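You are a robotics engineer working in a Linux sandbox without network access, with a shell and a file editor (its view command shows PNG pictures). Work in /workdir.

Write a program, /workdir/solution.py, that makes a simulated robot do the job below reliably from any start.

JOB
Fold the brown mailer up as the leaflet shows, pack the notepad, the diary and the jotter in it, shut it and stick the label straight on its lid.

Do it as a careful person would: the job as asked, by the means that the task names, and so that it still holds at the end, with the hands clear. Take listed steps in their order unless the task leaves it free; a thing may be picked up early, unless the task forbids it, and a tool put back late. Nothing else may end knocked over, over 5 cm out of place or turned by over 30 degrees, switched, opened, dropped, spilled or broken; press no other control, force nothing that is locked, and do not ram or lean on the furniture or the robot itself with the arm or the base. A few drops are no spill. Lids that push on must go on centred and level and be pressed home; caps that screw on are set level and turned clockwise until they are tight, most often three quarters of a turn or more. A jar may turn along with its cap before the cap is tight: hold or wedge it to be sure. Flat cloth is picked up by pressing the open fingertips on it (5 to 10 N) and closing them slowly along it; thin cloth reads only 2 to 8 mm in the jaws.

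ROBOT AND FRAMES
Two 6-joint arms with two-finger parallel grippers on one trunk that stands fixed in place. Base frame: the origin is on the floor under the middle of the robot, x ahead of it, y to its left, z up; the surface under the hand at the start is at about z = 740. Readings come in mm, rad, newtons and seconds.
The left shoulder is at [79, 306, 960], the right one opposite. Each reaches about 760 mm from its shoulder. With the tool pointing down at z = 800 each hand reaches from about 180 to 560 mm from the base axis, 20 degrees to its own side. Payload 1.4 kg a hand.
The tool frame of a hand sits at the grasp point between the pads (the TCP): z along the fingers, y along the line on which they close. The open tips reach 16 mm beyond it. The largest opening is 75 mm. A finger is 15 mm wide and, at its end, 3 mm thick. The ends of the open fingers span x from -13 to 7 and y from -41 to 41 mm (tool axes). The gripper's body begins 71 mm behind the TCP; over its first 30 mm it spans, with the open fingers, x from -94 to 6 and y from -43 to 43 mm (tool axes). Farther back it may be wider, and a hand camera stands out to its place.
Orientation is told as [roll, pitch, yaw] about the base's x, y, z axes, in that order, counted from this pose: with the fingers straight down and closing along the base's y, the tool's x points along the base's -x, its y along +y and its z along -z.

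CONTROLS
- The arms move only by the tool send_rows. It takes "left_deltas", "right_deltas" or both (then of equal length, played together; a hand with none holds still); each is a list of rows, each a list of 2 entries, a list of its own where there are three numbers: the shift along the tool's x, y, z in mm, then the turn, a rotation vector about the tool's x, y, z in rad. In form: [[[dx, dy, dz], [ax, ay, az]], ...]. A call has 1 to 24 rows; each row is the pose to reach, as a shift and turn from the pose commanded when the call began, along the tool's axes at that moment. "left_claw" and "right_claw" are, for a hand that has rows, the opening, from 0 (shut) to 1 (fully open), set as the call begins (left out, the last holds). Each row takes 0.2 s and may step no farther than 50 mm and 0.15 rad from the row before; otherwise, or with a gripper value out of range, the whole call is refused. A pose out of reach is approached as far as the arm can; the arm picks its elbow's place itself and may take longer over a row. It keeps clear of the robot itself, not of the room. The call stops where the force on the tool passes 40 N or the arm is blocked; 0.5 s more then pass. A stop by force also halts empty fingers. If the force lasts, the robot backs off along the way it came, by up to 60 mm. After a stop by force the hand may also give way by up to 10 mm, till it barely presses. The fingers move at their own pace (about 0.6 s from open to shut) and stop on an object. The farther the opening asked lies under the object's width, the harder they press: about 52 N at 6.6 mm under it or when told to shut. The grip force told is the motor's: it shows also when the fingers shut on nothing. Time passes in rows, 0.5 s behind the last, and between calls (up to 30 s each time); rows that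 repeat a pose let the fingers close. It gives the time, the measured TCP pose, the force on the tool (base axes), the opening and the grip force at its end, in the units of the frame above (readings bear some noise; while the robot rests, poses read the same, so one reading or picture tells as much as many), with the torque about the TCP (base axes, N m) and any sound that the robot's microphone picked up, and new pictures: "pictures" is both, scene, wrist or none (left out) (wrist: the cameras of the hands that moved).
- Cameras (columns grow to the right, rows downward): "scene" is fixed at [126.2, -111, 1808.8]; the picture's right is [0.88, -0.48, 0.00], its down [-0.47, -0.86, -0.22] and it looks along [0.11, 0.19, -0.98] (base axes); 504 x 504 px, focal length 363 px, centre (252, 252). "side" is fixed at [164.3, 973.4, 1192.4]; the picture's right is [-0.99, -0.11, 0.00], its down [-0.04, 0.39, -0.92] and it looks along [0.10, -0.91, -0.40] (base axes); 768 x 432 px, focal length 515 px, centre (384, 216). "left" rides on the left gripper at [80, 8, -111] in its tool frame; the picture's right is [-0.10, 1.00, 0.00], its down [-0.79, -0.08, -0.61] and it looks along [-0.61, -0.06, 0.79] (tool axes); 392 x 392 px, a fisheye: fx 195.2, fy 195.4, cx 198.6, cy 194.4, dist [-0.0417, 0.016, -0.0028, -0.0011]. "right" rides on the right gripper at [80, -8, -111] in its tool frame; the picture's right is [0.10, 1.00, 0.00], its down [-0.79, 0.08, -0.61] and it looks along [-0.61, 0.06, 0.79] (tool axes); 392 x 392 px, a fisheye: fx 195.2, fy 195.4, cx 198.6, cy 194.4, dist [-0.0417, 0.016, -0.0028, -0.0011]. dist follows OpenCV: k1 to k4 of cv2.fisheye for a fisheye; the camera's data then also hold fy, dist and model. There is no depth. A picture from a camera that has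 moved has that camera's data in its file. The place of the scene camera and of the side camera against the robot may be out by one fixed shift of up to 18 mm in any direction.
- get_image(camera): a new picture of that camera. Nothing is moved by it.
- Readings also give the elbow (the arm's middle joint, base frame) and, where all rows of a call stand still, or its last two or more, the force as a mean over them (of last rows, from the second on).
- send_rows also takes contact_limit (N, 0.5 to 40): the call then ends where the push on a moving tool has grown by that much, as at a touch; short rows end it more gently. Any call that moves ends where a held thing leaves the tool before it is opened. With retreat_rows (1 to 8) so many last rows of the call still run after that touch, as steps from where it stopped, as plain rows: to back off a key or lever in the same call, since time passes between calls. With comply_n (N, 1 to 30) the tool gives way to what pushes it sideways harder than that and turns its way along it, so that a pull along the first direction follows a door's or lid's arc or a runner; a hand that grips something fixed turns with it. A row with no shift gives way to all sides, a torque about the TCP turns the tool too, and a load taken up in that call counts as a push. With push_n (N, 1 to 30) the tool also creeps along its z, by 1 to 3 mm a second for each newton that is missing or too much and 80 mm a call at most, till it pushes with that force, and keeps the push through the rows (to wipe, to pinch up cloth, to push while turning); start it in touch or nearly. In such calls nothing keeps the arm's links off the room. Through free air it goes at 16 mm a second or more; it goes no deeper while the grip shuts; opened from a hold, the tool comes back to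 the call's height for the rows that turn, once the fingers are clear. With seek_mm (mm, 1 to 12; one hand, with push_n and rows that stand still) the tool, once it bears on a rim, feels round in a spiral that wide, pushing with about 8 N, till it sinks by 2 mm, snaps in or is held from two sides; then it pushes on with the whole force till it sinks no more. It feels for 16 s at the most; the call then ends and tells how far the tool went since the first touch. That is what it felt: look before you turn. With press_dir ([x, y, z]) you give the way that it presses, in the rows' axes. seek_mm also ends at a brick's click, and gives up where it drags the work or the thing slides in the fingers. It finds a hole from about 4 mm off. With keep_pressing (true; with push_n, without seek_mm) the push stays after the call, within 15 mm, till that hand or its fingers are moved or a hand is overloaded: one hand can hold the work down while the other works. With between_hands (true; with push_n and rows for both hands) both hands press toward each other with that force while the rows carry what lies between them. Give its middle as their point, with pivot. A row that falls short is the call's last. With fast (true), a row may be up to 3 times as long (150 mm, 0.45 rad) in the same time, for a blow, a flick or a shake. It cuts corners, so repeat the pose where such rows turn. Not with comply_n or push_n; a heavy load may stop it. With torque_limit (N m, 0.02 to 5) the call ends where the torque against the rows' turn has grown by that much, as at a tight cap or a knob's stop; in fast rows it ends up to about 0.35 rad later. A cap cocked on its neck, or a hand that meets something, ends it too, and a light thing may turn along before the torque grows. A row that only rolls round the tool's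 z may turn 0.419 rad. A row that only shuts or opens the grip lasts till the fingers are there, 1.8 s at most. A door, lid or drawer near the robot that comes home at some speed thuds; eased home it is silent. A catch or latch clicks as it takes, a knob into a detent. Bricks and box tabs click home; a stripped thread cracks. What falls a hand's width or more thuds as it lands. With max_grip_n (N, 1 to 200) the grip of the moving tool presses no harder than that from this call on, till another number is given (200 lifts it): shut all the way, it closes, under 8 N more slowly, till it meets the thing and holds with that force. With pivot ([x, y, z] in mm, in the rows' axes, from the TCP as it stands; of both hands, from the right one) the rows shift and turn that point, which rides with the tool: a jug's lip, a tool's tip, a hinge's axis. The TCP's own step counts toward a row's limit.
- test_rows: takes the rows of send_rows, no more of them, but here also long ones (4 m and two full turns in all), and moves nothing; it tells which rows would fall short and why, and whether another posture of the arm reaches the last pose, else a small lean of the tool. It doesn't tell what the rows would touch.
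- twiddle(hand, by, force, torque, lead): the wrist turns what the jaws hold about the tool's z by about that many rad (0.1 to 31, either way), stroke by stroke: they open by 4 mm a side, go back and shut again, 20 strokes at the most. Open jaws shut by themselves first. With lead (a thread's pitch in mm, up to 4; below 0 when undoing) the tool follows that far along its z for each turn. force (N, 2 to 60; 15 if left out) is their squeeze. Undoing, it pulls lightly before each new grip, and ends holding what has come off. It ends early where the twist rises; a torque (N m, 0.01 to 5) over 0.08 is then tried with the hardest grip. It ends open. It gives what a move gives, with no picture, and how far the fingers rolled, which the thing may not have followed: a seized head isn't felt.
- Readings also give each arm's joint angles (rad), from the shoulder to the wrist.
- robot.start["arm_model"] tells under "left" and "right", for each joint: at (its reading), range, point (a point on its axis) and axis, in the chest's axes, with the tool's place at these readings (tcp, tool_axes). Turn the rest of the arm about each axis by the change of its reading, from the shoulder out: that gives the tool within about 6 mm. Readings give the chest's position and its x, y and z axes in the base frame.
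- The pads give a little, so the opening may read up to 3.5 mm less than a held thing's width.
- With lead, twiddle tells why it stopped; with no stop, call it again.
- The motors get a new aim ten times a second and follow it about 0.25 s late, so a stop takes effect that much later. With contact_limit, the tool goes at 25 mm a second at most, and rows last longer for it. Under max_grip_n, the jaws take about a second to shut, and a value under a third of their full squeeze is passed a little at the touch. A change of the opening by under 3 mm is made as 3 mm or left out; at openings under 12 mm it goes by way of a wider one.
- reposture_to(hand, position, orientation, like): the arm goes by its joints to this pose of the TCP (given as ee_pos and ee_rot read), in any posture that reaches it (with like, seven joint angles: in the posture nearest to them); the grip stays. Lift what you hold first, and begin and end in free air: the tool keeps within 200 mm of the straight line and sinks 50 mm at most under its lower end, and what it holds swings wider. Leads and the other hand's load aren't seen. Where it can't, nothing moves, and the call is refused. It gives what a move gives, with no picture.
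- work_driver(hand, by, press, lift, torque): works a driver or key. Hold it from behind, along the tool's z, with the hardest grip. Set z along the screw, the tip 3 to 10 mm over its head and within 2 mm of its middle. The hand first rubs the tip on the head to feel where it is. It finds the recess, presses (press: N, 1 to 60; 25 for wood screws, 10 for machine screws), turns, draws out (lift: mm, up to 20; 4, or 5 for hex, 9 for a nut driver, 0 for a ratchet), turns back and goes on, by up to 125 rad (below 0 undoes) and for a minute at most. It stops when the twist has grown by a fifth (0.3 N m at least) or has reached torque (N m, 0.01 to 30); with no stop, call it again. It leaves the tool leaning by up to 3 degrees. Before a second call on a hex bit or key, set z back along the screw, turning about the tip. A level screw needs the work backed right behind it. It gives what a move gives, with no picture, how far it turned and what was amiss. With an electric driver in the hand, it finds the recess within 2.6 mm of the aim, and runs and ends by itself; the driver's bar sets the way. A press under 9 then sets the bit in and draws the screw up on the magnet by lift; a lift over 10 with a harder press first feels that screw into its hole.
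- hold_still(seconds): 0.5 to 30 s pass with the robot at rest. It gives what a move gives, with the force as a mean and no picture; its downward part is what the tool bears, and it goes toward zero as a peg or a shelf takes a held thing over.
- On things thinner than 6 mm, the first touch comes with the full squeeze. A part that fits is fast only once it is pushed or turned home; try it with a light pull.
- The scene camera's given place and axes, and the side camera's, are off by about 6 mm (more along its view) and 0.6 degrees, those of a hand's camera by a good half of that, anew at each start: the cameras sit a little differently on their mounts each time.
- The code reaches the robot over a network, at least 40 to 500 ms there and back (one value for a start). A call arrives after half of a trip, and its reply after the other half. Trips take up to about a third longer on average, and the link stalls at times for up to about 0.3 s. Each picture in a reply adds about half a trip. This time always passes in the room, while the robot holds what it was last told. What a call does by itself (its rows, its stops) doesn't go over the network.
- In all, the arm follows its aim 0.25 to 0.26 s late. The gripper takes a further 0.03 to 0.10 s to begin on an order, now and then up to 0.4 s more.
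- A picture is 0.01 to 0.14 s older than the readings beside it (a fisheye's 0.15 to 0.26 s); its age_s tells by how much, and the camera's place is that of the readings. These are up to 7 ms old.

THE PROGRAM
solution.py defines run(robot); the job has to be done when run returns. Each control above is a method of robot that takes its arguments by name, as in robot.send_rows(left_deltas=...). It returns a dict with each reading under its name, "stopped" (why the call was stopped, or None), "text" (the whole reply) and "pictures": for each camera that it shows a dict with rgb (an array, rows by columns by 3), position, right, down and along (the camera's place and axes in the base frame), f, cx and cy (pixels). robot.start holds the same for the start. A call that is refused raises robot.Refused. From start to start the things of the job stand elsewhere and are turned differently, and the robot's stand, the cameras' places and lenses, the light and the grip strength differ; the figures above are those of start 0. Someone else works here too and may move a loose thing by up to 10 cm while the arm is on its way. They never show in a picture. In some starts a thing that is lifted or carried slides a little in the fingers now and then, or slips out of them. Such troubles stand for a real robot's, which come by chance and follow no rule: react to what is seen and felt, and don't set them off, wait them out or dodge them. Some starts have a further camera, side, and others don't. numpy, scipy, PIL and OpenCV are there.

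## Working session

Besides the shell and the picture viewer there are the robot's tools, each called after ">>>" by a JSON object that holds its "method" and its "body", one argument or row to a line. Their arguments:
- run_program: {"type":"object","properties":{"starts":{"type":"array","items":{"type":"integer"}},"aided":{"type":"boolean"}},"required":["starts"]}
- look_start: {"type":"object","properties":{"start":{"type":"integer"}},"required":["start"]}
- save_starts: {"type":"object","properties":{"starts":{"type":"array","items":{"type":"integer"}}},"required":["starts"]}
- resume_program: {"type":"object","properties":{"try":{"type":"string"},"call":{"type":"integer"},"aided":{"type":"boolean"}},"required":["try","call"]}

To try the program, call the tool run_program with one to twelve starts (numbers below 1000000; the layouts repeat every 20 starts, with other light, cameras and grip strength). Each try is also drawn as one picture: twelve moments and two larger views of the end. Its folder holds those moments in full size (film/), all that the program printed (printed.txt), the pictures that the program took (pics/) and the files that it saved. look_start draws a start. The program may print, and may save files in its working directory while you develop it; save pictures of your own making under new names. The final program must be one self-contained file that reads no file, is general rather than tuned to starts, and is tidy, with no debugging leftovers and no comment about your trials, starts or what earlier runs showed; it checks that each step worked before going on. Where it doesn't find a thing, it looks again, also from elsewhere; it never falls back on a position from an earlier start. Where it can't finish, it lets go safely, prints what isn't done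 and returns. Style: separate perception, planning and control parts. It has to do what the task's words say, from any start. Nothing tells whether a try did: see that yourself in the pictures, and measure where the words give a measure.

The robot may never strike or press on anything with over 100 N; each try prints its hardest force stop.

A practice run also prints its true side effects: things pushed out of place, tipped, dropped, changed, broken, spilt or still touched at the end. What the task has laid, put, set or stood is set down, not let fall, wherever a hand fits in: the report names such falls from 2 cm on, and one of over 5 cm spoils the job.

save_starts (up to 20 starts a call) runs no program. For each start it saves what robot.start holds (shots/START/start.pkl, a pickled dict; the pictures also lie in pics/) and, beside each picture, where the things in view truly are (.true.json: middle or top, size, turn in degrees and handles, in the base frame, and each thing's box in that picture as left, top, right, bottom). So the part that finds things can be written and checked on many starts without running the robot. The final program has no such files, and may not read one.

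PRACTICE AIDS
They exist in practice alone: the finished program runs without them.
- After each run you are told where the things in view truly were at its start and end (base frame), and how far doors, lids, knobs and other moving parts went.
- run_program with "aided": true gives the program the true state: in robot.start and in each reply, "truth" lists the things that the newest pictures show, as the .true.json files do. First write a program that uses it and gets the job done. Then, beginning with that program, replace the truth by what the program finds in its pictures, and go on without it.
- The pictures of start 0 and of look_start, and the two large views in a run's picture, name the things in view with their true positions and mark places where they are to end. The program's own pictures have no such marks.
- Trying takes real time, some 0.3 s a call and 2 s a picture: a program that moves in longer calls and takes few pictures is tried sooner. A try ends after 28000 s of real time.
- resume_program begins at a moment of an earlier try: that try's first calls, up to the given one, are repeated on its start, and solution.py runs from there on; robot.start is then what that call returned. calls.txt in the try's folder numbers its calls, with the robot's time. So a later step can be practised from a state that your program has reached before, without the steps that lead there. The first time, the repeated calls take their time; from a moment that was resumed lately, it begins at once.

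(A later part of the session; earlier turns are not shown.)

```bash
cd /workdir && cat src/f_control.py src/g_worker.py
```

```text
# =============================================================================
# Control
# =============================================================================

class Failed(Exception):
    """A step did not work."""


class Blocked(Failed):
    """A move was stopped or fell short."""


class Arm:
    """One arm's state: what was read last, what is aimed at and what was commanded for it."""

    LEEWAY = 0.35       # rad by which the hand may be turned otherwise than aimed, at the edge of its reach
    LEAD = 108.0        # mm by which the command may lie beyond the hand; with more, the arm counts as blocked

    def __init__(self, start, hand):
        self.hand = hand
        self.model = ArmModel(start, hand)
        self.q = self.model.at.copy()
        self.read(start)
        self.restart()

    def read(self, reply):
        h = self.hand
        R = Rotation.from_euler("xyz", reply[f"{h}_ee_rot"]).as_matrix() @ TOOL_DOWN
        self.reading = Pose(reply[f"{h}_ee_pos"], R)
        self.q = self.model.solve(self.reading, np.array(reply[f"{h}_joint angles"])[JOINTS])
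        self.width = reply[f"{h}_width"]
        self.force = np.array(reply[f"{h}_ft_force"], float)

    def restart(self):
        """Take the arm's present place as its aim and its command."""
        self.command = self.reading
        self.aim_q, self.slack = self.q.copy(), np.zeros(6)
        self.aim = Aim(self.tip(), self.pose.R)
        self.adrift = False         # whether the command is known only roughly

    def advance(self, rows, short):
        """Note that these rows have been run, the last one but for so many mm."""
        before = rows[-2][3] if len(rows) > 1 else self.command
        self.aim, self.aim_q, self.slack, command = rows[-1]
        self.command = command.toward(before, min(1.0, short / (command.gap(before)[0] + 1e-6)))

    @property
    def pose(self):
        return self.model.true(self.q)

    def tip(self, point=TIP):
        return self.pose(point)

    def route(self, aim):
        """Aims on the straight line to this one, the hand turning the way that its joints allow."""
        goal, start = self.model.reach(aim, self.LEEWAY), self.aim.pose(aim.point)
        if goal is None:
            raise Blocked(f"the {self.hand} hand cannot reach {aim.place.round()}")
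        return [Aim(start + share * (aim.place - start), self.model.true(self.aim_q + share * (goal - self.aim_q)).R,
                    point=aim.point) for share in (0.25, 0.5, 0.75)] + [aim]

    def commands(self, aims):
        """For each aim: the joints it needs, the lead against their friction, and the pose to command."""
        q, slack, out = self.aim_q, self.slack, []
        for aim in aims:
            new = self.model.follow(aim, q, self.LEEWAY)
            if new is None:
                raise Blocked(f"the {self.hand} hand cannot reach {aim.place.round()}")
            slack = np.clip(slack + (new - q) / np.radians(0.2), -1, 1)
            q = new
            give = self.model.give(q, aim)
            lead = self.model.told(q).gap(self.model.told(q + give))[0]
            joints = q + FRICTION * slack + give * min(1.0, self.LEAD / (lead + 1e-6))
            out.append((aim, q, slack, self.model.told(np.clip(joints, self.model.low, self.model.high))))
        return out

    def deltas(self, rows):
        """Rows as the robot takes them: from the pose commanded now."""
        steps = [self.command.inv() @ row[3] for row in rows]
        return [[step.p.tolist(), rotvec(step.R).tolist()] for step in steps]


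class Rig:
    """Both arms, moved by true poses and forces."""

    ROW_TIME, ROW_SHIFT, ROW_TURN, ROWS = 0.2, 48.0, 0.145, 24

    def __init__(self, robot):
        self.robot = robot
        self.arms = {hand: Arm(robot.start, hand) for hand in HANDS}
        self.gains = {name: white_balance(data["rgb"]) for name, data in robot.start["pictures"].items()}
        self.clicks = 0

    def __getitem__(self, hand):
        return self.arms[hand]

    def picture(self, camera):
        return Picture(camera, self.robot.get_image(camera=camera)["pictures"][camera], self.gains[camera])

    def move(self, paths, speed=200.0, claws=None, rest=0, loose=False, **options):
        """Run the hands together through their lists of aims.

        Claws are openings in mm; loose tells that the work may come loose in the fingers without harm.
        """
        paths = {h: p if isinstance(p, list) else [p] for h, p in paths.items()}
        rows = self._rows(paths, speed)
        plan = {h: self[h].commands(aims + aims[-1:] * rest) for h, aims in rows.items()}
        holders = [h for h, path in paths.items() if len(paths) > 1 and self[h].aim.force.any()
                   and all(np.allclose(aim.place, self[h].aim.place) for aim in path)]
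        self._send(plan, claws or {}, options, [f"({h} hand)" for h in holders] + ["left the tool"] * loose)

    def grip(self, hand, opening, rows=3, **options):
        arm = self[hand]
        self._send({hand: [(arm.aim, arm.aim_q, arm.slack, arm.command)] * rows}, {hand: opening}, options)

    def can_follow(self, hand, aims):
        """Whether the robot finds the way through these aims in reach and clear of its own body."""
        arm = self[hand]
        try:
            rows = arm.commands(self._rows({hand: arm.route(aims[0]) + aims[1:]}, 200.0)[hand])
        except Blocked:
            return False
        rows = [rows[i] for i in np.unique(np.linspace(0, len(rows) - 1, self.ROWS).round().astype(int))]
        return "every row is in reach" in self.robot.test_rows(**{f"{hand}_deltas": arm.deltas(rows)})["text"]

    def settle(self, hand):
        """In free air: command a hand to where it is, so that its command is known exactly again."""
        arm = self[hand]
        there = arm.reading
        turn = Rotation.from_matrix(there.R @ TOOL_DOWN).as_euler("xyz")
        reply = self.robot.reposture_to(hand=hand, position=there.p.tolist(), orientation=turn.tolist(),
                                        like=np.insert(arm.q, 2, 0.0).tolist())
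        arm.read(reply)
        arm.restart()
        if not reply["stopped"]:
            arm.command = there

    def _rows(self, paths, speed):
        rows = {h: [] for h in paths}
        now = {h: self[h].aim for h in paths}
        for leg in range(max(map(len, paths.values()))):
            goals = {h: path[min(leg, len(path) - 1)] for h, path in paths.items()}
            count = 1
            for h, goal in goals.items():
                shift, turn = Pose(now[h].pose(goal.point), now[h].R).gap(Pose(goal.place, goal.R))
                count = max(count, shift / min(speed * self.ROW_TIME, 40.0), turn / 0.12,
                            np.linalg.norm(goal.force - now[h].force) / 3.0)
            count = int(np.ceil(count))
            for h, goal in goals.items():
                rows[h] += [now[h].toward(goal, (i + 1) / count) for i in range(count)]
            now = goals
        return rows

    def _split_long_rows(self, plan):
        last = {h: self[h].command for h in plan}
        out = {h: [] for h in plan}
        for row in zip(*plan.values()):
            row = dict(zip(plan, row))
            gaps = np.array([last[h].gap(row[h][3]) for h in plan])
            count = max(1, int(np.ceil((gaps / (self.ROW_SHIFT, self.ROW_TURN)).max())))
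            for h in plan:
                out[h] += [row[h][:3] + (last[h].toward(row[h][3], (i + 1) / count),) for i in range(count)]
                last[h] = row[h][3]
        return out

    def _send(self, plan, claws, options, harmless=(), resumes=3):
        """Send the rows; after a stop that is told in one of the harmless words, go on with the rest of them."""
        plan = self._split_long_rows(plan)
        for first in range(0, len(next(iter(plan.values()))), self.ROWS):
            call = dict(options)
            for h, rows in plan.items():
                call[f"{h}_deltas"] = self[h].deltas(rows[first:first + self.ROWS])
                if h in claws:
                    call[f"{h}_claw"] = float(np.clip(claws[h] / FULL_OPENING, 0, 1))
            reply = self.robot.send_rows(**call)
            self.clicks += reply["text"].count("click")
            for arm in self.arms.values():
                arm.read(reply)
            if reply["stopped"]:
                for h in plan:
                    self[h].restart()
                row = re.search(r"row (\d+)", reply["stopped"])
                if not (row and resumes and any(words in reply["stopped"] for words in harmless)):
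                    raise Blocked(reply["stopped"])
                rest = {h: rows[first + int(row[1]) - 1:] for h, rows in plan.items()}
                return self._send(rest, claws, options, harmless, resumes - 1)
            short = re.search(r"(left|right) hand out of reach.*?row (\d+).*?short by ([\d.]+) mm", reply["text"])
            for h, rows in plan.items():
                done = rows[first:first + (int(short[2]) if short else self.ROWS)]
                self[h].advance(done, float(short[3]) if short and h == short[1] else 0.0)
                self[h].adrift |= bool(short)
            if short:
                raise Blocked(f"the {short[1]} hand falls short")


# =============================================================================
# The steps of the job
# =============================================================================

OUTER_PAD = fingertip(FULL_OPENING)


class Worker:
    """Moves that all steps share.

    Places are in the mailer's frame, told for the left hand and mirrored for the right.  A turn is the hand's
    yaw, then how far its fingers swing forward and inward.
    """

    DRAG_PLAY = 8.0     # mm that the fingertips move against each other before the mailer turns with them

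    def __init__(self, rig, scene):
        self.rig, self.scene = rig, scene

    @property
    def box(self):
        return self.scene.box

    @property
    def folds(self):
        return self.scene.folds

    def aim(self, hand, place, turn=(0, 0, 0), force=NO_FORCE, point=TIP, frame=None):
        s, frame = SIDE[hand], frame or self.box
        mirror = vec(1, s, 1)
        return Aim(frame(mirror * place), frame.R @ hand_axes(s * turn[0], turn[1], -s * turn[2]),
                   self.box.R @ (mirror * force), mirror * point)

    def by(self, hand, aim, shift):
        return aim.shifted(self.box.R @ (vec(1, SIDE[hand], 1) * shift))

    def here(self, hand):
        arm = self.rig[hand]
        return self.box.inv()(arm.tip(arm.aim.point)) * (1, SIDE[hand], 1)

    def pinches(self, hand, layers=1):
        """Whether the fingers are shut on so many layers of card."""
        return CARD * (layers - 0.7) < self.rig[hand].width < CARD * (layers + 1)

    def touch(self, aims):
        """Set fingertips down gently where they are aimed."""
        self.rig.move({hand: aim.shifted((0, 0, 9)) for hand, aim in aims.items()}, speed=100)
        self.rig.move({hand: aim.shifted((0, 0, -3)) for hand, aim in aims.items()}, speed=15, rest=1)

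    def press(self, hands, newtons):
        arms = [self.rig[hand] for hand in hands]
        self.rig.move({a.hand: Aim(a.tip(a.aim.point), a.aim.R, (0, 0, -newtons), a.aim.point) for a in arms})

    def hold(self, hand, place, turn, newtons):
        self.touch({hand: self.aim(hand, place, turn)})
        self.press([hand], newtons)

    def lift_off(self, hands, rise):
        aims = {hand: self.rig[hand].aim.relaxed() for hand in hands}
        self.rig.move({hand: [aim, aim.shifted((0, 0, rise))] for hand, aim in aims.items()})

    def let_go(self, hand, opening=30, back=60):
        """Stop pressing, open the fingers and draw them back along themselves."""
        arm = self.rig[hand]
        self.rig.move({hand: arm.aim.relaxed()}, rest=1)
        self.rig.grip(hand, opening)
        self.rig.move({hand: arm.aim.shifted(-back * arm.aim.R[:, 2])})

    def braced(self, hand, aims, share=0.8, pull=0.0):
        """The working hand's aims, and those of the other hand, which holds the mailer against them."""
        holder = self.rig[OTHER[hand]].aim
        pushes = [-share * aim.force - pull * self.box.R[:, 0] for aim in aims]
        return {hand: aims, OTHER[hand]: [holder.shifted(0, (*push[:2], holder.force[2])) for push in pushes]}

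    def slide(self, paths):
        """Take what the fingertips press on through these places, then make up for the arms' give."""
        rig, aims = self.rig, {}
        for hand, places in paths.items():
            aim = rig[hand].aim
            aims[hand] = [Aim(b, aim.R, aim.force + 2 * (b - a) / (np.linalg.norm(b - a) + 0.5))
                          for a, b in zip([aim.place, *places], places)]
        rig.move(aims, speed=60, rest=1)
        for _ in range(2):
            short = {hand: (places[-1] - rig[hand].tip()) * (1, 1, 0) for hand, places in paths.items()}
            if max(map(np.linalg.norm, short.values())) > 3:
                rig.move({hand: rig[hand].aim.shifted(d) for hand, d in short.items()}, speed=40, rest=1)
        rig.move({hand: Aim(rig[hand].tip(), rig[hand].aim.R) for hand in paths})

    def drag(self, route, spot):
        """Slide the mailer through these poses, one fingertip of each hand pressing on this spot, and look again."""
        aims = {}
        for hand in HANDS:
            places = [pose(vec(1, SIDE[hand], 1) * spot) for pose in (self.box, *route)]
            R = plan_press(self.rig[hand].model, hand, places)
            if R is None:
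                raise Failed("the mailer is out of reach")
            aims[hand] = Aim(places[0], R)
        self.rig.move({hand: self.rig[hand].route(aim.shifted((0, 0, 70))) for hand, aim in aims.items()},
                      claws=dict.fromkeys(HANDS, 0))
        self.touch(aims)
        self.press(HANDS, 6)
        held = {hand: self.box.inv()(self.rig[hand].aim.place) for hand in HANDS}
        most = np.degrees(self.DRAG_PLAY / spot[1])
        beyond = route[-1] @ Pose(R=rz(np.clip(route[-1].yaw - self.box.yaw, -most, most)))
        self.slide({hand: [pose(held[hand]) for pose in sweep(self.box, *route[:-1], beyond)[1:]] for hand in HANDS})
        self.scene.box = route[-1]
        self.lift_off(HANDS, 70)
        self.scene.locate()

    def stands_at(self, goal, distance=10.0, angle=4.0):
        shift, turn = self.box.gap(goal)
        return shift < distance and turn < np.radians(angle)

    def look_at(self, hand, point):
        """Pictures of a point from close above it."""
        arm = self.rig[hand]
        shoulder = arm.model.points[0]
        x, y = (point - shoulder)[:2]
        reach, heading = np.hypot(x, y), rz(np.degrees(np.arctan2(y, x)))
        place = (*(shoulder + np.clip(reach, 240, 530) * heading[:, 0])[:2], point[2] + 125)
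        self.travel(hand, Aim(place, heading @ hand_axes(0, np.interp(reach, (340, 530), (0, 38)), 0)))
        return self.scene.look(hand, "scene")

    def travel(self, hand, aim, **options):
        self.rig.move({hand: self.rig[hand].route(aim)}, rest=1, **options)

    def step_aside(self, hand):
        self.travel(hand, Aim((320, 330 * SIDE[hand], TABLE_Z + 200), hand_axes()))

    def back_off(self, hand):
        """Free a hand from whatever it touches and lift it clear."""
        arm = self.rig[hand]
        with suppress(Blocked):
            self.rig.move({hand: Aim(arm.tip(), arm.pose.R)})
            if 1 < arm.width < 12:
                self.rig.grip(hand, 25)
            out = arm.aim.shifted(np.maximum(-50 * arm.aim.R[:, 2], (min(0.0, 330 - arm.aim.place[0]), -50, -50)))
            self.rig.move({hand: [out, out.shifted((0, 0, np.clip(TABLE_Z + 130 - out.place[2], 0, 90)))]}, speed=100)
            if arm.adrift:
                self.rig.settle(hand)

    def repeat(self, what, hand, act, done, expected=None, tries=3):
        """Do something with a hand and look at the mailer, until it has worked."""
        other = self.rig[OTHER[hand]]
        for _ in range(tries):
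            holding = other.aim
            try:
                act()
            except Blocked:
                if holding.force.any():
                    self.rig.move({other.hand: Aim(other.tip(holding.point), holding.R, holding.force, holding.point)})
                self.back_off(hand)
                if not holding.force.any():
                    self.back_off(other.hand)
            self.scene.locate(expected)
            if done():
                return
        raise Failed(what)

    def fold(self, crease, least, hand, act, expected, tries=3):
        """Repeat a move until a crease is seen to be folded by at least so much."""
        if self.folds[crease] < least:
            self.repeat(f"the {crease} crease does not stay folded", hand, act, lambda: self.folds[crease] >= least,
                        expected, tries)

    def start_over(self, creases):
        """Clear both hands and see where the mailer is and how these creases stand."""
        for hand in HANDS:
            self.back_off(hand)
        if self.box:
            self.scene.locate({crease: self.folds[crease] for crease in creases if crease not in self.scene.locked})


class Surveyor(Worker):
    """Finds the things, and calibrates the arms and the cameras on the flat blank."""

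    LOOKOUTS = ((320, 330), (450, 300), (330, 450), (420, 170))
    VIEWS = (((0, 150, 130), (0, 0, 0)), ((-20, 130, 110), (-70, 0, 35)), ((70, 130, 110), (-25, 25, 20)),
             ((10, 130, 100), (30, 0, 40)), ((-30, 170, 110), (-50, -10, 5)), ((30, 100, 100), (0, 10, 15)))
    CLOSE_VIEWS = (((20, 100, 40), (-45, 15, 25)), ((0, 90, 35), (0, 0, 10)))

    def survey(self):
        scene = self.scene
        pictures = self.calibrate() or self.calibrate()
        if not pictures:
            raise Failed("the flat mailer is not found lying still")
        for count, more in enumerate(self.look_round()):
            pictures += more
            scene.books = {book: find_book(pictures, book) for book in BOOKS}
            scene.label = find_label(pictures)
            if count and scene.label and all(scene.books.values()):
                outlines = [laid(self.box, panel[3]) for panel in PANELS.values()]
                scene.table = FreeTable(pictures, outlines + [footprint(p, BOOK + 8) for p in scene.books.values()])
                return
        raise Failed("not found: " + ", ".join(n for n, p in {**scene.books, "label": scene.label}.items() if not p))

    def look_round(self):
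        for x, y in self.LOOKOUTS:
            self.rig.move({hand: self.rig[hand].route(Aim((x, y * SIDE[hand], TABLE_Z + 200), hand_axes()))
                           for hand in HANDS}, rest=1, claws=dict.fromkeys(HANDS, 0))
            yield self.scene.look("scene", *HANDS)

    def calibrate(self):
        """Gives the hand cameras' pictures, or None if the blank is not seen or has been moved meanwhile."""
        rig, scene, first = self.rig, self.scene, []
        for more in self.look_round():
            first += more
            scene.box = find_blank(first)
            if scene.box:
                break
        else:
            return None
        scene.calibration = calibration = Calibration({hand: rig[hand].model for hand in HANDS}, scene.box)
        calibration.add(first[-3:-2])
        x, y = np.clip(scene.box.p[0], 330, 370), scene.box.p[1]
        pictures = []
        for views, frame in ((self.VIEWS, on_table(x, 0.6 * y, 0)), (self.CLOSE_VIEWS, on_table(x, y, 0))):
            for view in views:
                rig.move({hand: self.aim(hand, *view, frame=frame) for hand in HANDS}, rest=1)
                pictures += scene.look(*HANDS)
                calibration.add(pictures[-2:])
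        calibration.add(first[-2:])
        self.lift_off(HANDS, 110)
        for picture in pictures:
            picture.pose = calibration.camera(picture)
        scene.box = calibration.mailer
        now, _, share = track(next(self.look_round()), [0.5, 1.5, 1.5], scene.box, scene.folds, (), 24)
        return pictures if share > 0.3 and self.stands_at(now, 5, 2) else None
```

```bash
cd /workdir && cat src/h_folder.py
```

```text
SPLAYED_EAR = -41.0     # the angle to which the table bends the front ears back when their wall is overfolded


class BoxFolder(Worker):
    """Folds the flat blank up into an open box.

    A crease keeps only about half of the angle that it is bent by, so the panels are overfolded, and one hand
    holds the box while the other works.
    """

    def place_blank(self, tolerances=((10, 4), (10, 4), (12, 5), (16, 7), (20, 10))):
        """Drag the blank until it stands where its walls are raised, closely if that can be had."""
        stations = Stations(self.scene)
        for tolerance in tolerances:
            if self.stands_at(stations.raising, *tolerance):
                return
            self.drag(stations.route(self.box), (np.clip(350 - self.box.p[0], 0, 40), 145, CARD))
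        raise Failed("the blank does not slide into place")

    def keep_in_place(self):
        self.place_blank([(30, 12)] * 3)

    def raise_back_wall(self):
        def attempt():
            self.fold("left wing", 9, LEFT, lambda: self.pry_wing(LEFT), {"left wing": 12}, tries=5)
            self.swing_lid_up(LEFT)

        self.fold("back", 32, LEFT, attempt, {"back": 45, "left wing": 14, "lid": 0})

    def raise_front_wall(self):
        def attempt():
            self.keep_in_place()
            self.tip_back(LEFT)
            self.folds["tilt"] = self.folds["back"] - 2
            self.scene.locate()
            self.catch_front_wall(RIGHT)
            self.bend_front_wall(RIGHT, Stations(self.scene).folding)

        self.fold("front", 40, RIGHT, attempt, {"front": 52, "tilt": 0})
        self.folds.update({f"{hand} front ear": SPLAYED_EAR for hand in HANDS})
        self.fold("front", 74, LEFT, lambda: self.overfold_front_wall(LEFT), {"front": 85})

    def fold_ears(self):
        def attempt():
            if hand == LEFT:
                self.hold_down(RIGHT)
            else:
                self.hold_front_wall(LEFT)
            self.fold_ear(hand, wall)

        for hand in HANDS:
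            for wall in ("front", "back"):
                self.fold(f"{hand} {wall} ear", 60, hand, attempt, {f"{hand} {wall} ear": 88, wall: self.folds[wall]})

    def fold_right_wall(self):
        if "right outer" not in self.scene.locked:
            self.fold("right outer", 25, RIGHT, lambda: self.raise_side(RIGHT), {"right outer": 40, "back": self.folds["back"]})
            self.hold_floor(RIGHT)
            if self.pinches(LEFT):
                self.let_go(LEFT)
            self.travel(LEFT, self.aim(LEFT, (-30, 180, 170), (-45, 10, 40)))
            self.scene.locate({"back": self.folds["back"]})
            self.repeat("the lid is not caught", LEFT, lambda: self.take_lid(LEFT),
                        lambda: self.pinches(LEFT) and self.folds["back"] > 78, {"back": 88, "lid": 2})
            self.lift_off([RIGHT], 120)
            self.rig.move({RIGHT: [self.aim(RIGHT, place, (0, 10, 42)) for place in ((-25, 200, 150), (-15, 228, 95))]})
            self.scene.locate({"right outer": self.folds["right outer"]})
            self.rig.move({RIGHT: self.aim(RIGHT, (-12, 218, 64), (0, 10, 42))})
            self.lock_side(RIGHT, self.folds["right outer"], 5)
            self.release_lid(LEFT)
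        self.scene.locate({"back": 85, "left wing": 0})

    def fold_left_wall(self):
        stations = Stations(self.scene)
        self.hold_side_wall(RIGHT)
        if "left outer" not in self.scene.locked:
            self.under_flap(LEFT, stations.rolling)
            self.lock_side(LEFT, 30, 0)
            self.let_go(LEFT, 30, 80)
            self.scene.locate({"back": 90})
        self.carry(RIGHT, stations.packing)
        self.let_go(RIGHT, 30, 80)
        self.step_aside(RIGHT)
        walls = {f"{hand} {crease}": angle for hand in HANDS for crease, angle in LOCKED_SIDE.items()}
        watched = [name for name in walls if name.endswith(("outer", "inner"))]
        self.scene.locate({name: walls[name] for name in watched})
        if min(self.folds[name] for name in watched) < 80:
            raise Failed("a side wall has sprung open")
        self.scene.lock({"front": 90.0, "back": 90.0, **walls})

    # ---- Back wall -----------------------------------------------------------

    def pry_wing(self, hand):
        """Lift the lid's wing off the table by the friction of one fingertip pushed against its edge."""
        rig, holder, turn = self.rig, OTHER[hand], (0, 5, 15)
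        radius, preload, out, up = 48.5, 9.0, vec(0, 1, 0), vec(0, 0, 1)
        self.keep_in_place()
        held = (0, 10, 20) + vec(0, 1, 1) * np.interp(self.box.p[1], (40, 130), (0, 12))
        rig.move({holder: self.aim(holder, (165, 50, 50), held),
                  hand: self.aim(hand, (180, 160, 50), turn, point=OUTER_PAD)}, claws={hand: FULL_OPENING, holder: 0}, rest=1)
        self.hold(holder, (165, 50, CARD), held, 22)
        self.scene.locate()
        self.touch({hand: self.aim(hand, (180, 152, 0), turn, point=OUTER_PAD)})
        start = self.here(hand)
        start[1] = 144
        rig.move(self.braced(hand, [self.aim(hand, start, turn, -push * out - 3.5 * up, OUTER_PAD) for push in (5, 5, preload)]),
                 speed=10, rest=1)
        crease, aims = self.here(hand) - radius * out, []
        for rise in np.r_[0, 0, np.cumsum(np.minimum(np.linspace(0.8, 5, 40), 3.0))][:25]:
            _, radial, tangent = rx(min(np.degrees(rise / radius), 55)).T
            aims.append(self.aim(hand, crease + radius * radial, turn,
                                 -preload * radial + 2 * min(rise / 6, 1) * tangent, OUTER_PAD))
        rig.move(self.braced(hand, aims))
        away = self.aim(hand, crease + (radius + 18) * radial, turn, point=OUTER_PAD)
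        rig.move(self.braced(hand, [aims[-1].relaxed(), away]), speed=100)
        self.lift_off([holder], 60)

    def on_lid(self, hand, angle, radius, v, turn, moment=0.0, gap=1.5, point=TIP, roll=False):
        """A fingertip on the lid's outer face while the back wall stands at this angle; the hand may roll with it."""
        radial, _, tangent = ry(-angle).T
        aim = self.aim(hand, vec(59, v, CARD / 2) + radius * radial - gap * tangent, turn, moment / radius * tangent, point)
        aim.R = aim.R @ rz(roll * SIDE[hand] * min(angle, 90))
        return aim

    def swing_lid_up(self, hand):
        """Slip a finger under the raised wing and on under the lid, and swing lid and back wall up together."""
        rig, holder, flat, held = self.rig, OTHER[hand], (0, 0, 60), (-90, 22, 25)
        self.keep_in_place()
        spot = max(-42, 295 - self.box.p[0]), 0
        rig.move({hand: self.aim(hand, (185, 165, 40), flat, point=OUTER_PAD), holder: self.aim(holder, (*spot, 50), held)},
                 claws={hand: FULL_OPENING, holder: 0})
        self.hold(holder, (*spot, CARD), held, 22)
        rig.move({hand: [self.aim(hand, place, flat, point=OUTER_PAD) for place in ((185, 160, 6), (185, 135, 5))]}, speed=50)
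        rig.move(self.braced(hand, [self.aim(hand, (185, v, 5), flat, force, OUTER_PAD) for v, force in (
            (115, (0, -2, 1)), (98, (0, -2.5, 1.5)), (82, (0, -2.5, 1.5)))]), speed=30, rest=1)
        rig.move(self.braced(hand, [
            self.on_lid(hand, angle, radius, v, flat, moment, point=OUTER_PAD, roll=True) for angle, radius, moment, v in (
                (8, 125, 250, 82), (15, 123, 400, 82), (30, 120, 420, 82), (45, 118, 420, 82), (60, 116, 420, 82),
                (75, 116, 420, 82), (90, 116, 400, 82), (107, 116, 380, 82), (90, 120, 200, 82), (70, 124, 50, 82),
                (50, 128, 0, 82), (42, 128, 0, 175))]), speed=100, rest=1)
        self.lift_off([holder], 60)

    # ---- Front wall ----------------------------------------------------------

    def wall(self, name, angle, tilt=0.0):
        """The frame in which the front or back wall, at this crease angle, stands upright."""
        return panel_poses({name: angle}, tipped(self.box, tilt))[name] @ panel_poses({name: 90})[name].inv()

    def tip_back(self, hand):
        """Press the raised lid down, so that the floor and the front wall rise off the table."""
        turn = (-90, 25, 35)
        self.rig.move({hand: [self.aim(hand, (60, 200, 160), (-45, 10, 45)), self.aim(hand, (0, 170, 175), turn),
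                              self.aim(hand, (10, 60, 175), turn)],
                       OTHER[hand]: self.aim(OTHER[hand], (-50, 260, 170), (-90, 20, 15))})
        self.rig.move({hand: [self.on_lid(hand, angle, 175, 60, turn, gap=-4) for angle in (85, 68, 50, 35, 22)]},
                      speed=120, rest=1)

    def catch_front_wall(self, hand):
        frame, turn = self.wall("front", self.folds["front"], self.folds["tilt"]), (-90, 0, 20)
        self.rig.move({hand: self.aim(hand, (-59, 70, 85), turn, frame=frame)}, claws={hand: 45})
        self.rig.move({hand: self.aim(hand, (-59, 60, 34), turn, frame=frame)}, speed=80, rest=1)
        self.rig.grip(hand, 0, 8, max_grip_n=30)
        if not self.pinches(hand):
            raise Blocked("the front wall is not caught")

    def bend_front_wall(self, hand, goal):
        """Crease the pinched front wall by pressing the floor back onto the table, and take the blank to the goal."""
        rig, other, turn, tilt = self.rig, OTHER[hand], (-90, 0, 20), self.folds["tilt"]
        rig.move({other: [self.by(other, rig[other].aim, (0, 60, 40)), self.aim(other, (60, 250, 150), (-60, 10, 40))]})
        rig.move({hand: [self.aim(hand, (-59, 60, 34), turn, (0, 0, -7), frame=self.wall("front", 100 * s, tilt * (1 - s)))
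                         for s in (0.2, 0.5, 0.8, 1.0)]}, speed=80, rest=1)
        self.scene.locate({"front": 99, "tilt": 0})
        grip = vec(-59, *self.here(hand)[1:])
        rig.move({hand: [self.aim(hand, grip + (0, 0, 2), turn, frame=self.box.toward(goal, s)) for s in (0, 0.5, 1)]
                  + [self.aim(hand, grip, turn, (0, 0, -3), frame=goal)]}, speed=80, rest=1)
        self.scene.box = goal
        self.scene.locate({"front": 90})
        rig.move({hand: self.aim(hand, grip, turn, (0, 0, -2), frame=self.wall("front", 60))})
        self.let_go(hand)

    def hold_down(self, hand):
        """Keep a fingertip pressed on the floor, clear of the front wall's swing."""
        turn = (-90, 0, 42)
        if not self.rig[hand].aim.force.any():
            self.travel(hand, self.aim(hand, (-10, 80, 100), turn), claws={hand: 0})
            self.rig.move({hand: self.aim(hand, (25, 55, 50), turn)})
            self.hold(hand, (25, 55, CARD), turn, 22)

    def overfold_front_wall(self, hand):
        """Press the front wall nearly flat, so that it springs back to upright; the other hand stays on the floor."""
        rig = self.rig

        def on(angle, moment=0.0, gap=2.0, turn=(0, 0, 25)):
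            backward, _, tangent = ry(angle).T
            radius = np.interp(angle, (110, 145), (40, 46))
            return self.aim(hand, vec(-59, 24, CARD / 2) - radius * backward - gap * tangent, turn,
                            moment / radius * (tangent + 0.3 * backward))

        under = (-85, 25, 25)
        self.hold_down(OTHER[hand])
        rig.move({hand: [self.aim(hand, (-80, 130, 150), (-45, 10, 25)), self.aim(hand, (-112, 44, 100), under)]},
                 claws={hand: 0})
        rig.move({hand: self.aim(hand, (-112, 24, 26), under)})
        rig.move(self.braced(hand, [on(*step) for step in (
            (48, 0, 14, under), (62, 50, 6, under), (80, 200, 5, (-85, 20, 25)), (98, 340, 6, (-60, 10, 25)),
            (115, 400, 7, (-25, 0, 25)), (130, 460, 5), (145, 750), (157, 1050), (164, 1300))]), speed=80, rest=2)
        rig.move(self.braced(hand, [on(*step) for step in (
            (160, 600), (145, 400, 3), (125, 250, 5), (105, 80, 10), (90, 0, 25), (90, 0, 45))]), speed=80)
        rig.move({hand: self.aim(hand, (-100, 90, 100), (20, 0, 15))})

    def on_front_wall(self, hand, angle, force=NO_FORCE, rise=0.0, at=(36, 34)):
        return self.aim(hand, (-59, at[0], at[1] + rise), (-90, 0, 42), force, frame=self.wall("front", angle))

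    def hold_front_wall(self, hand):
        """Keep the front wall pinched upright; the other hand steadies the floor until it is."""
        other = OTHER[hand]
        if not self.pinches(hand):
            self.hold_down(other)
            self.repeat("the front wall is not caught", hand, lambda: self.take_front_wall(hand),
                        lambda: self.pinches(hand), {"front": 90})
            self.lift_off([other], 90)
            self.rig.move({other: self.aim(other, (-40, 200, 130), (20, 5, 20))})
            self.scene.locate({"back": self.folds["back"]})

    def take_front_wall(self, hand):
        rig, angle = self.rig, self.folds["front"]
        rig.move({hand: [self.aim(hand, (-40, 130, 130), (-45, 10, 35)), self.on_front_wall(hand, angle, rise=50)]},
                 claws={hand: 30})
        rig.move({hand: self.on_front_wall(hand, angle)}, speed=80, rest=1)
        rig.grip(hand, 0, 7, max_grip_n=45)
        rig.move({hand: [self.on_front_wall(hand, angle, (0, 0, -8)), self.on_front_wall(hand, 90, (0, 0, -8))]}, rest=1)

    # ---- Ears ----------------------------------------------------------------

    def on_ear(self, hand, wall, angle, push=0.0):
        """A fingertip on the outer face of the ear of the front or back wall."""
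        s, t = (1 if wall == "back" else -1), np.radians(angle)
        radial, tangent = vec(-s * np.sin(t), np.cos(t), 0), vec(-s * np.cos(t), -np.sin(t), 0)
        lean = self.box.inv() @ self.wall(wall, self.folds[wall] - np.interp(angle, (90, 170), (0, 3.5 + 3.5 * s)))
        if wall == "back":
            turn = (0, np.interp(angle, (0, 95, 120), (10, 20, 22)), np.interp(angle, (20, 70, 160), (45, 38, 15)))
            gap = np.interp(angle, (0, 90, 150), (6, 2, 6))
        else:
            turn = (50, np.interp(angle, (-40, 0), (0, 5)), np.interp(angle, (-40, 95), (10, 25)))
            gap = 5
        return self.aim(hand, lean(vec(59 * s, 105, 32) + 39 * radial - gap * tangent), turn, push * lean.R @ tangent)

    def fold_ear(self, hand, wall):
        start = 0.0 if wall == "back" else SPLAYED_EAR
        if wall == "back":
            lean = self.box.inv() @ self.wall(wall, self.folds[wall])
            behind = [np.maximum(lean(place), (0, 0, 5.5)) for place in ((80, 144, 76), (78, 144, 40))]
            behind = [self.aim(hand, place, (0, 12, 45)) for place in behind]
            approach = [self.by(hand, behind[0], shift) for shift in ((-10, 45, 110), (0, 36, 36))]
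        else:
            behind = [self.on_ear(hand, wall, start - 22)]
            approach = [self.by(hand, behind[0], (0, 0, 70))]
        swing = [self.on_ear(hand, wall, angle, np.interp(angle - start, (0, 30, 100, 170), (0, 1.0, 1.6, 2.2)))
                 for angle in np.linspace(start, 176 if wall == "back" else 160, 9)]
        self.rig.move({hand: approach}, claws={hand: 0})
        self.rig.move({hand: behind + swing}, speed=100, rest=1)
        back = [self.on_ear(hand, wall, angle) for angle in (145, 125, 105, 85, 65)]
        self.rig.move({hand: back + [self.by(hand, back[-1], (0, 30, 70))]}, speed=100, rest=1)

    # ---- Side walls ----------------------------------------------------------

    def on_side(self, hand, angles, radius, u, turn, moment=0.0, drag=0.0, gap=4.5, point=TIP):
        """A fingertip on the inner wall's outer face, at the angles of the side's three creases."""
        place = vec(u, 108.2, CARD / 2)
        for angle, length in zip(np.cumsum(angles), (58.1, 6.9, radius)):
            _, radial, tangent = rx(angle).T
            place = place + length * radial
        force = moment / (radius + (65 if angles[1] < 10 else 7)) * (tangent + drag * radial)
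        return self.aim(hand, place - gap * tangent, turn, force, point)

    def raise_side(self, hand):
        """The other hand lifts the box by its front wall, so that a finger gets under the side flap and swings it up."""
        rig, holder, low = self.rig, OTHER[hand], (0, 8, 37)
        self.hold_front_wall(holder)
        at = self.here(holder)[1:]
        rig.move({holder: self.on_front_wall(holder, 90, at=at)})
        rig.move({hand: [self.aim(hand, (-30, 240, 130), low), self.aim(hand, (-30, 240, 48), low)],
                  holder: self.on_front_wall(holder, 90, (0, 0, 1), rise=75, at=at)}, speed=120, rest=1)
        rig.move({hand: self.aim(hand, (-30, 196, 46), low)}, speed=80)
        swing = [self.on_side(hand, (angle, 0, 0), 34, u, turn, moment) for angle, u, turn, moment in (
            (30, -28, low, 200), (45, -24, low, 220), (65, -20, (0, 14, 40), 260), (88, -15, (0, 20, 35), 330))]
        rig.move({hand: swing[0], holder: self.on_front_wall(holder, 90, rise=-1, at=at)}, speed=80)
        rig.move({hand: swing[0], holder: self.on_front_wall(holder, 90, (0, 0, -18), at=at)}, rest=1)
        rig.move(self.braced(hand, swing), speed=100, rest=1)
        away = [self.aim(hand, (-22, 235, 85), low), self.aim(hand, (-22, 220, 170), low)]
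        rig.move(self.braced(hand, [aim.relaxed() for aim in swing[:0:-1]] + away), rest=1)

    def hold_floor(self, hand):
        turn = (0, 30, 20)
        self.rig.move({hand: [self.aim(hand, (-15, 130, 140), turn), self.aim(hand, (-14, 50, 90), turn)]}, claws={hand: 0})
        self.hold(hand, (-14, 50, CARD), turn, 18)

    def astride_lid(self, hand, angle, radius, v, opening, force=NO_FORCE):
        """The fork about the lid's side edge, its rear finger at the lid's outer face."""
        aim = self.on_lid(hand, angle, radius, v, (0, 0, 60), point=fingertip(opening), roll=True)
        slant = np.interp(self.box.p[1], (30, 150), (0, 22)) * np.interp(angle, (30, 85), (1, 0))
        return Aim(aim.place, rz(slant) @ aim.R, self.box.R @ force, aim.point)

    def take_lid(self, hand):
        """Pinch the lid from the side and hold the back wall upright by it."""
        rig, start = self.rig, self.folds["back"] - 9
        rig.move({hand: [self.aim(hand, (60, 200, 170), (-30, 0, 50)), self.astride_lid(hand, start, 122, 175, 56)]},
                 claws={hand: 56})
        rig.move({hand: self.astride_lid(hand, start, 120, 80, 56)}, speed=100)
        rig.move(self.braced(hand, [self.astride_lid(hand, angle, 108, 80, 56, push * ry(-angle)[:, 2])
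                                    for angle, push in ((start + 12, 0.5), (75, 2), (90, 3))]), speed=100)
        rig.move({hand: [self.astride_lid(hand, 90, 108, 80, opening, (-3, 0, 0)) for opening in (28, 3)]},
                 claws={hand: 0}, rest=5, max_grip_n=50)
        rig.move({hand: self.astride_lid(hand, 90, 108, 80, 3, (-5, 0, -22))}, rest=1)

    def release_lid(self, hand):
        """Let the lid go, and on the way out bend its raised wing back out of the side flap's way."""
        rig = self.rig
        rig.move({hand: rig[hand].aim.relaxed()}, rest=1)
        rig.grip(hand, 40)
        aim = rig[hand].aim
        rig.move({hand: [self.by(hand, aim, shift) for shift in ((0, 48, 10), (42, 48, 10), (42, 80, 10))]
                  + [self.aim(hand, (60, 190, 150), (-45, 10, 45))]}, speed=100, rest=1)

    def lock_side(self, hand, start, pull):
        """Swing the side flap up, roll its inner wall over the ears and click its tabs into the floor."""
        rig, finger, upright = self.rig, fingertip(-60), (0, 30, 0)

        def on(angles, radius, turn, *push):
            return self.on_side(hand, angles, radius, -12, turn, *push, point=finger)

        rig.move(self.braced(hand, [self.on_side(hand, (start, 0, 0), 42, -12, (0, 10, 42), 60),
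                                    self.on_side(hand, (62, 0, 0), 30, -12, (0, 20, 42), 180)], 0.6, pull), speed=80)
        rig.move(self.braced(hand, [on((88, 3, 3), 22, (0, 28, 35), 300, 0, 4.5)], 0.6, pull), claws={hand: 60}, rest=1)
        rig.move(self.braced(hand, [
            on((90, 25, 12), 22, (0, 30, 25), 220, 0.3, 4), on((90, 50, 14), 22, (0, 30, 15), 240, 0.3, 3),
            on((90, 75, 16), 20, (0, 30, 5), 250, 0.4, 2), on((90, 90, 20), 18, upright, 260, 0.4, 1.5),
            self.aim(hand, (-8, 75, 32), upright, (0, 2, -3), finger),
            self.aim(hand, (-8, 76, 25), upright, (0, 2, -2), finger)], 0.6, pull), speed=50, rest=1)
        self.click_home(hand)

    def click_home(self, hand):
        """Squeeze the rolled wall flat, then pull it down in an ever lighter grip until its tabs drop into their slots."""
        rig, upright, clicks = self.rig, (0, 30, 0), self.rig.clicks
        for height in (22, 22, 28, 16, 24):
            rig.move({hand: self.aim(hand, (-8, 105, height), upright)}, claws={hand: 0}, rest=5, max_grip_n=200)
            if self.pinches(hand, 3):
                rig.move({hand: self.aim(hand, self.here(hand), upright, (0, 0, -25))}, claws={hand: 0})
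                for squeeze in (14, 10, 8, 6, 4):
                    if rig.clicks < clicks + 2:
                        rig.grip(hand, 0, 4, max_grip_n=squeeze)
                rig.move({hand: rig[hand].aim.shifted(0, (0, 0, -10))}, rest=1)
            if rig.clicks > clicks:
                return self.scene.lock({f"{hand} {crease}": angle for crease, angle in LOCKED_SIDE.items()})
            rig.move({hand: rig[hand].aim.relaxed()}, rest=1)
            rig.move({hand: self.aim(hand, (-8, 102, 22), upright)}, claws={hand: 30}, rest=2)
        raise Failed(f"the {hand} wall does not click into the floor")

    def hold_side_wall(self, hand):
        rig, turn = self.rig, (0, 25, 0)
        if rig[hand].aim.force.any():
            rig.move({hand: rig[hand].aim.relaxed()}, rest=1)
            rig.grip(hand, 25)
        else:
            self.travel(hand, self.aim(hand, (-40, 105, 130), turn), claws={hand: 40})
            rig.move({hand: self.aim(hand, (-12, 105, 75), turn)})
        rig.move({hand: self.aim(hand, (-5, 105, 30), turn)}, speed=100, rest=1)
        rig.grip(hand, 0, 4, max_grip_n=200)
        if not self.pinches(hand, 3):
            raise Failed(f"the {hand} wall is not caught")

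    def under_flap(self, hand, goal):
        """The other hand tilts the box by its finished wall, so that a finger gets under the flat flap."""
        rig, holder, low, turn = self.rig, OTHER[hand], (0, 10, 45), (0, 25, 0)
        grip = self.here(holder)

        def held(roll, force=NO_FORCE):
            frame = self.box @ about(vec(0, -110 * SIDE[hand], 0), rx(SIDE[hand] * roll))
            return self.aim(holder, grip, turn, force, frame=frame)

        rig.move({holder: held(0)})
        self.scene.box = goal
        rig.move({holder: [held(0, (0, 0, -2)), held(15, (0, 0, -4))],
                  hand: [self.aim(hand, (-12, 250, 150), low), self.aim(hand, (-12, 245, 50), low)]}, claws={hand: 0}, rest=1)
        rig.move({hand: self.aim(hand, (-12, 198, 46), low)}, speed=80)
        rig.move({hand: self.on_side(hand, (30, 0, 0), 34, -12, low, 200), holder: held(0, (0, 0, -20))}, speed=60, rest=1)

    def carry(self, hand, goal):
        """Slide the box to the goal by the wall that this hand pinches."""
        arm = self.rig[hand]
        held = self.box.inv() @ Pose(arm.tip(), arm.aim.R)
        aims = [Aim(pose.p + (0, 0, 3), pose.R) for pose in (self.box.toward(goal, s) @ held for s in (0, 0.5, 1))]
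        self.rig.move({hand: aims + [aims[-1].shifted((0, 0, -3), (0, 0, -3))]}, speed=80, rest=1)
        self.scene.box = goal
```

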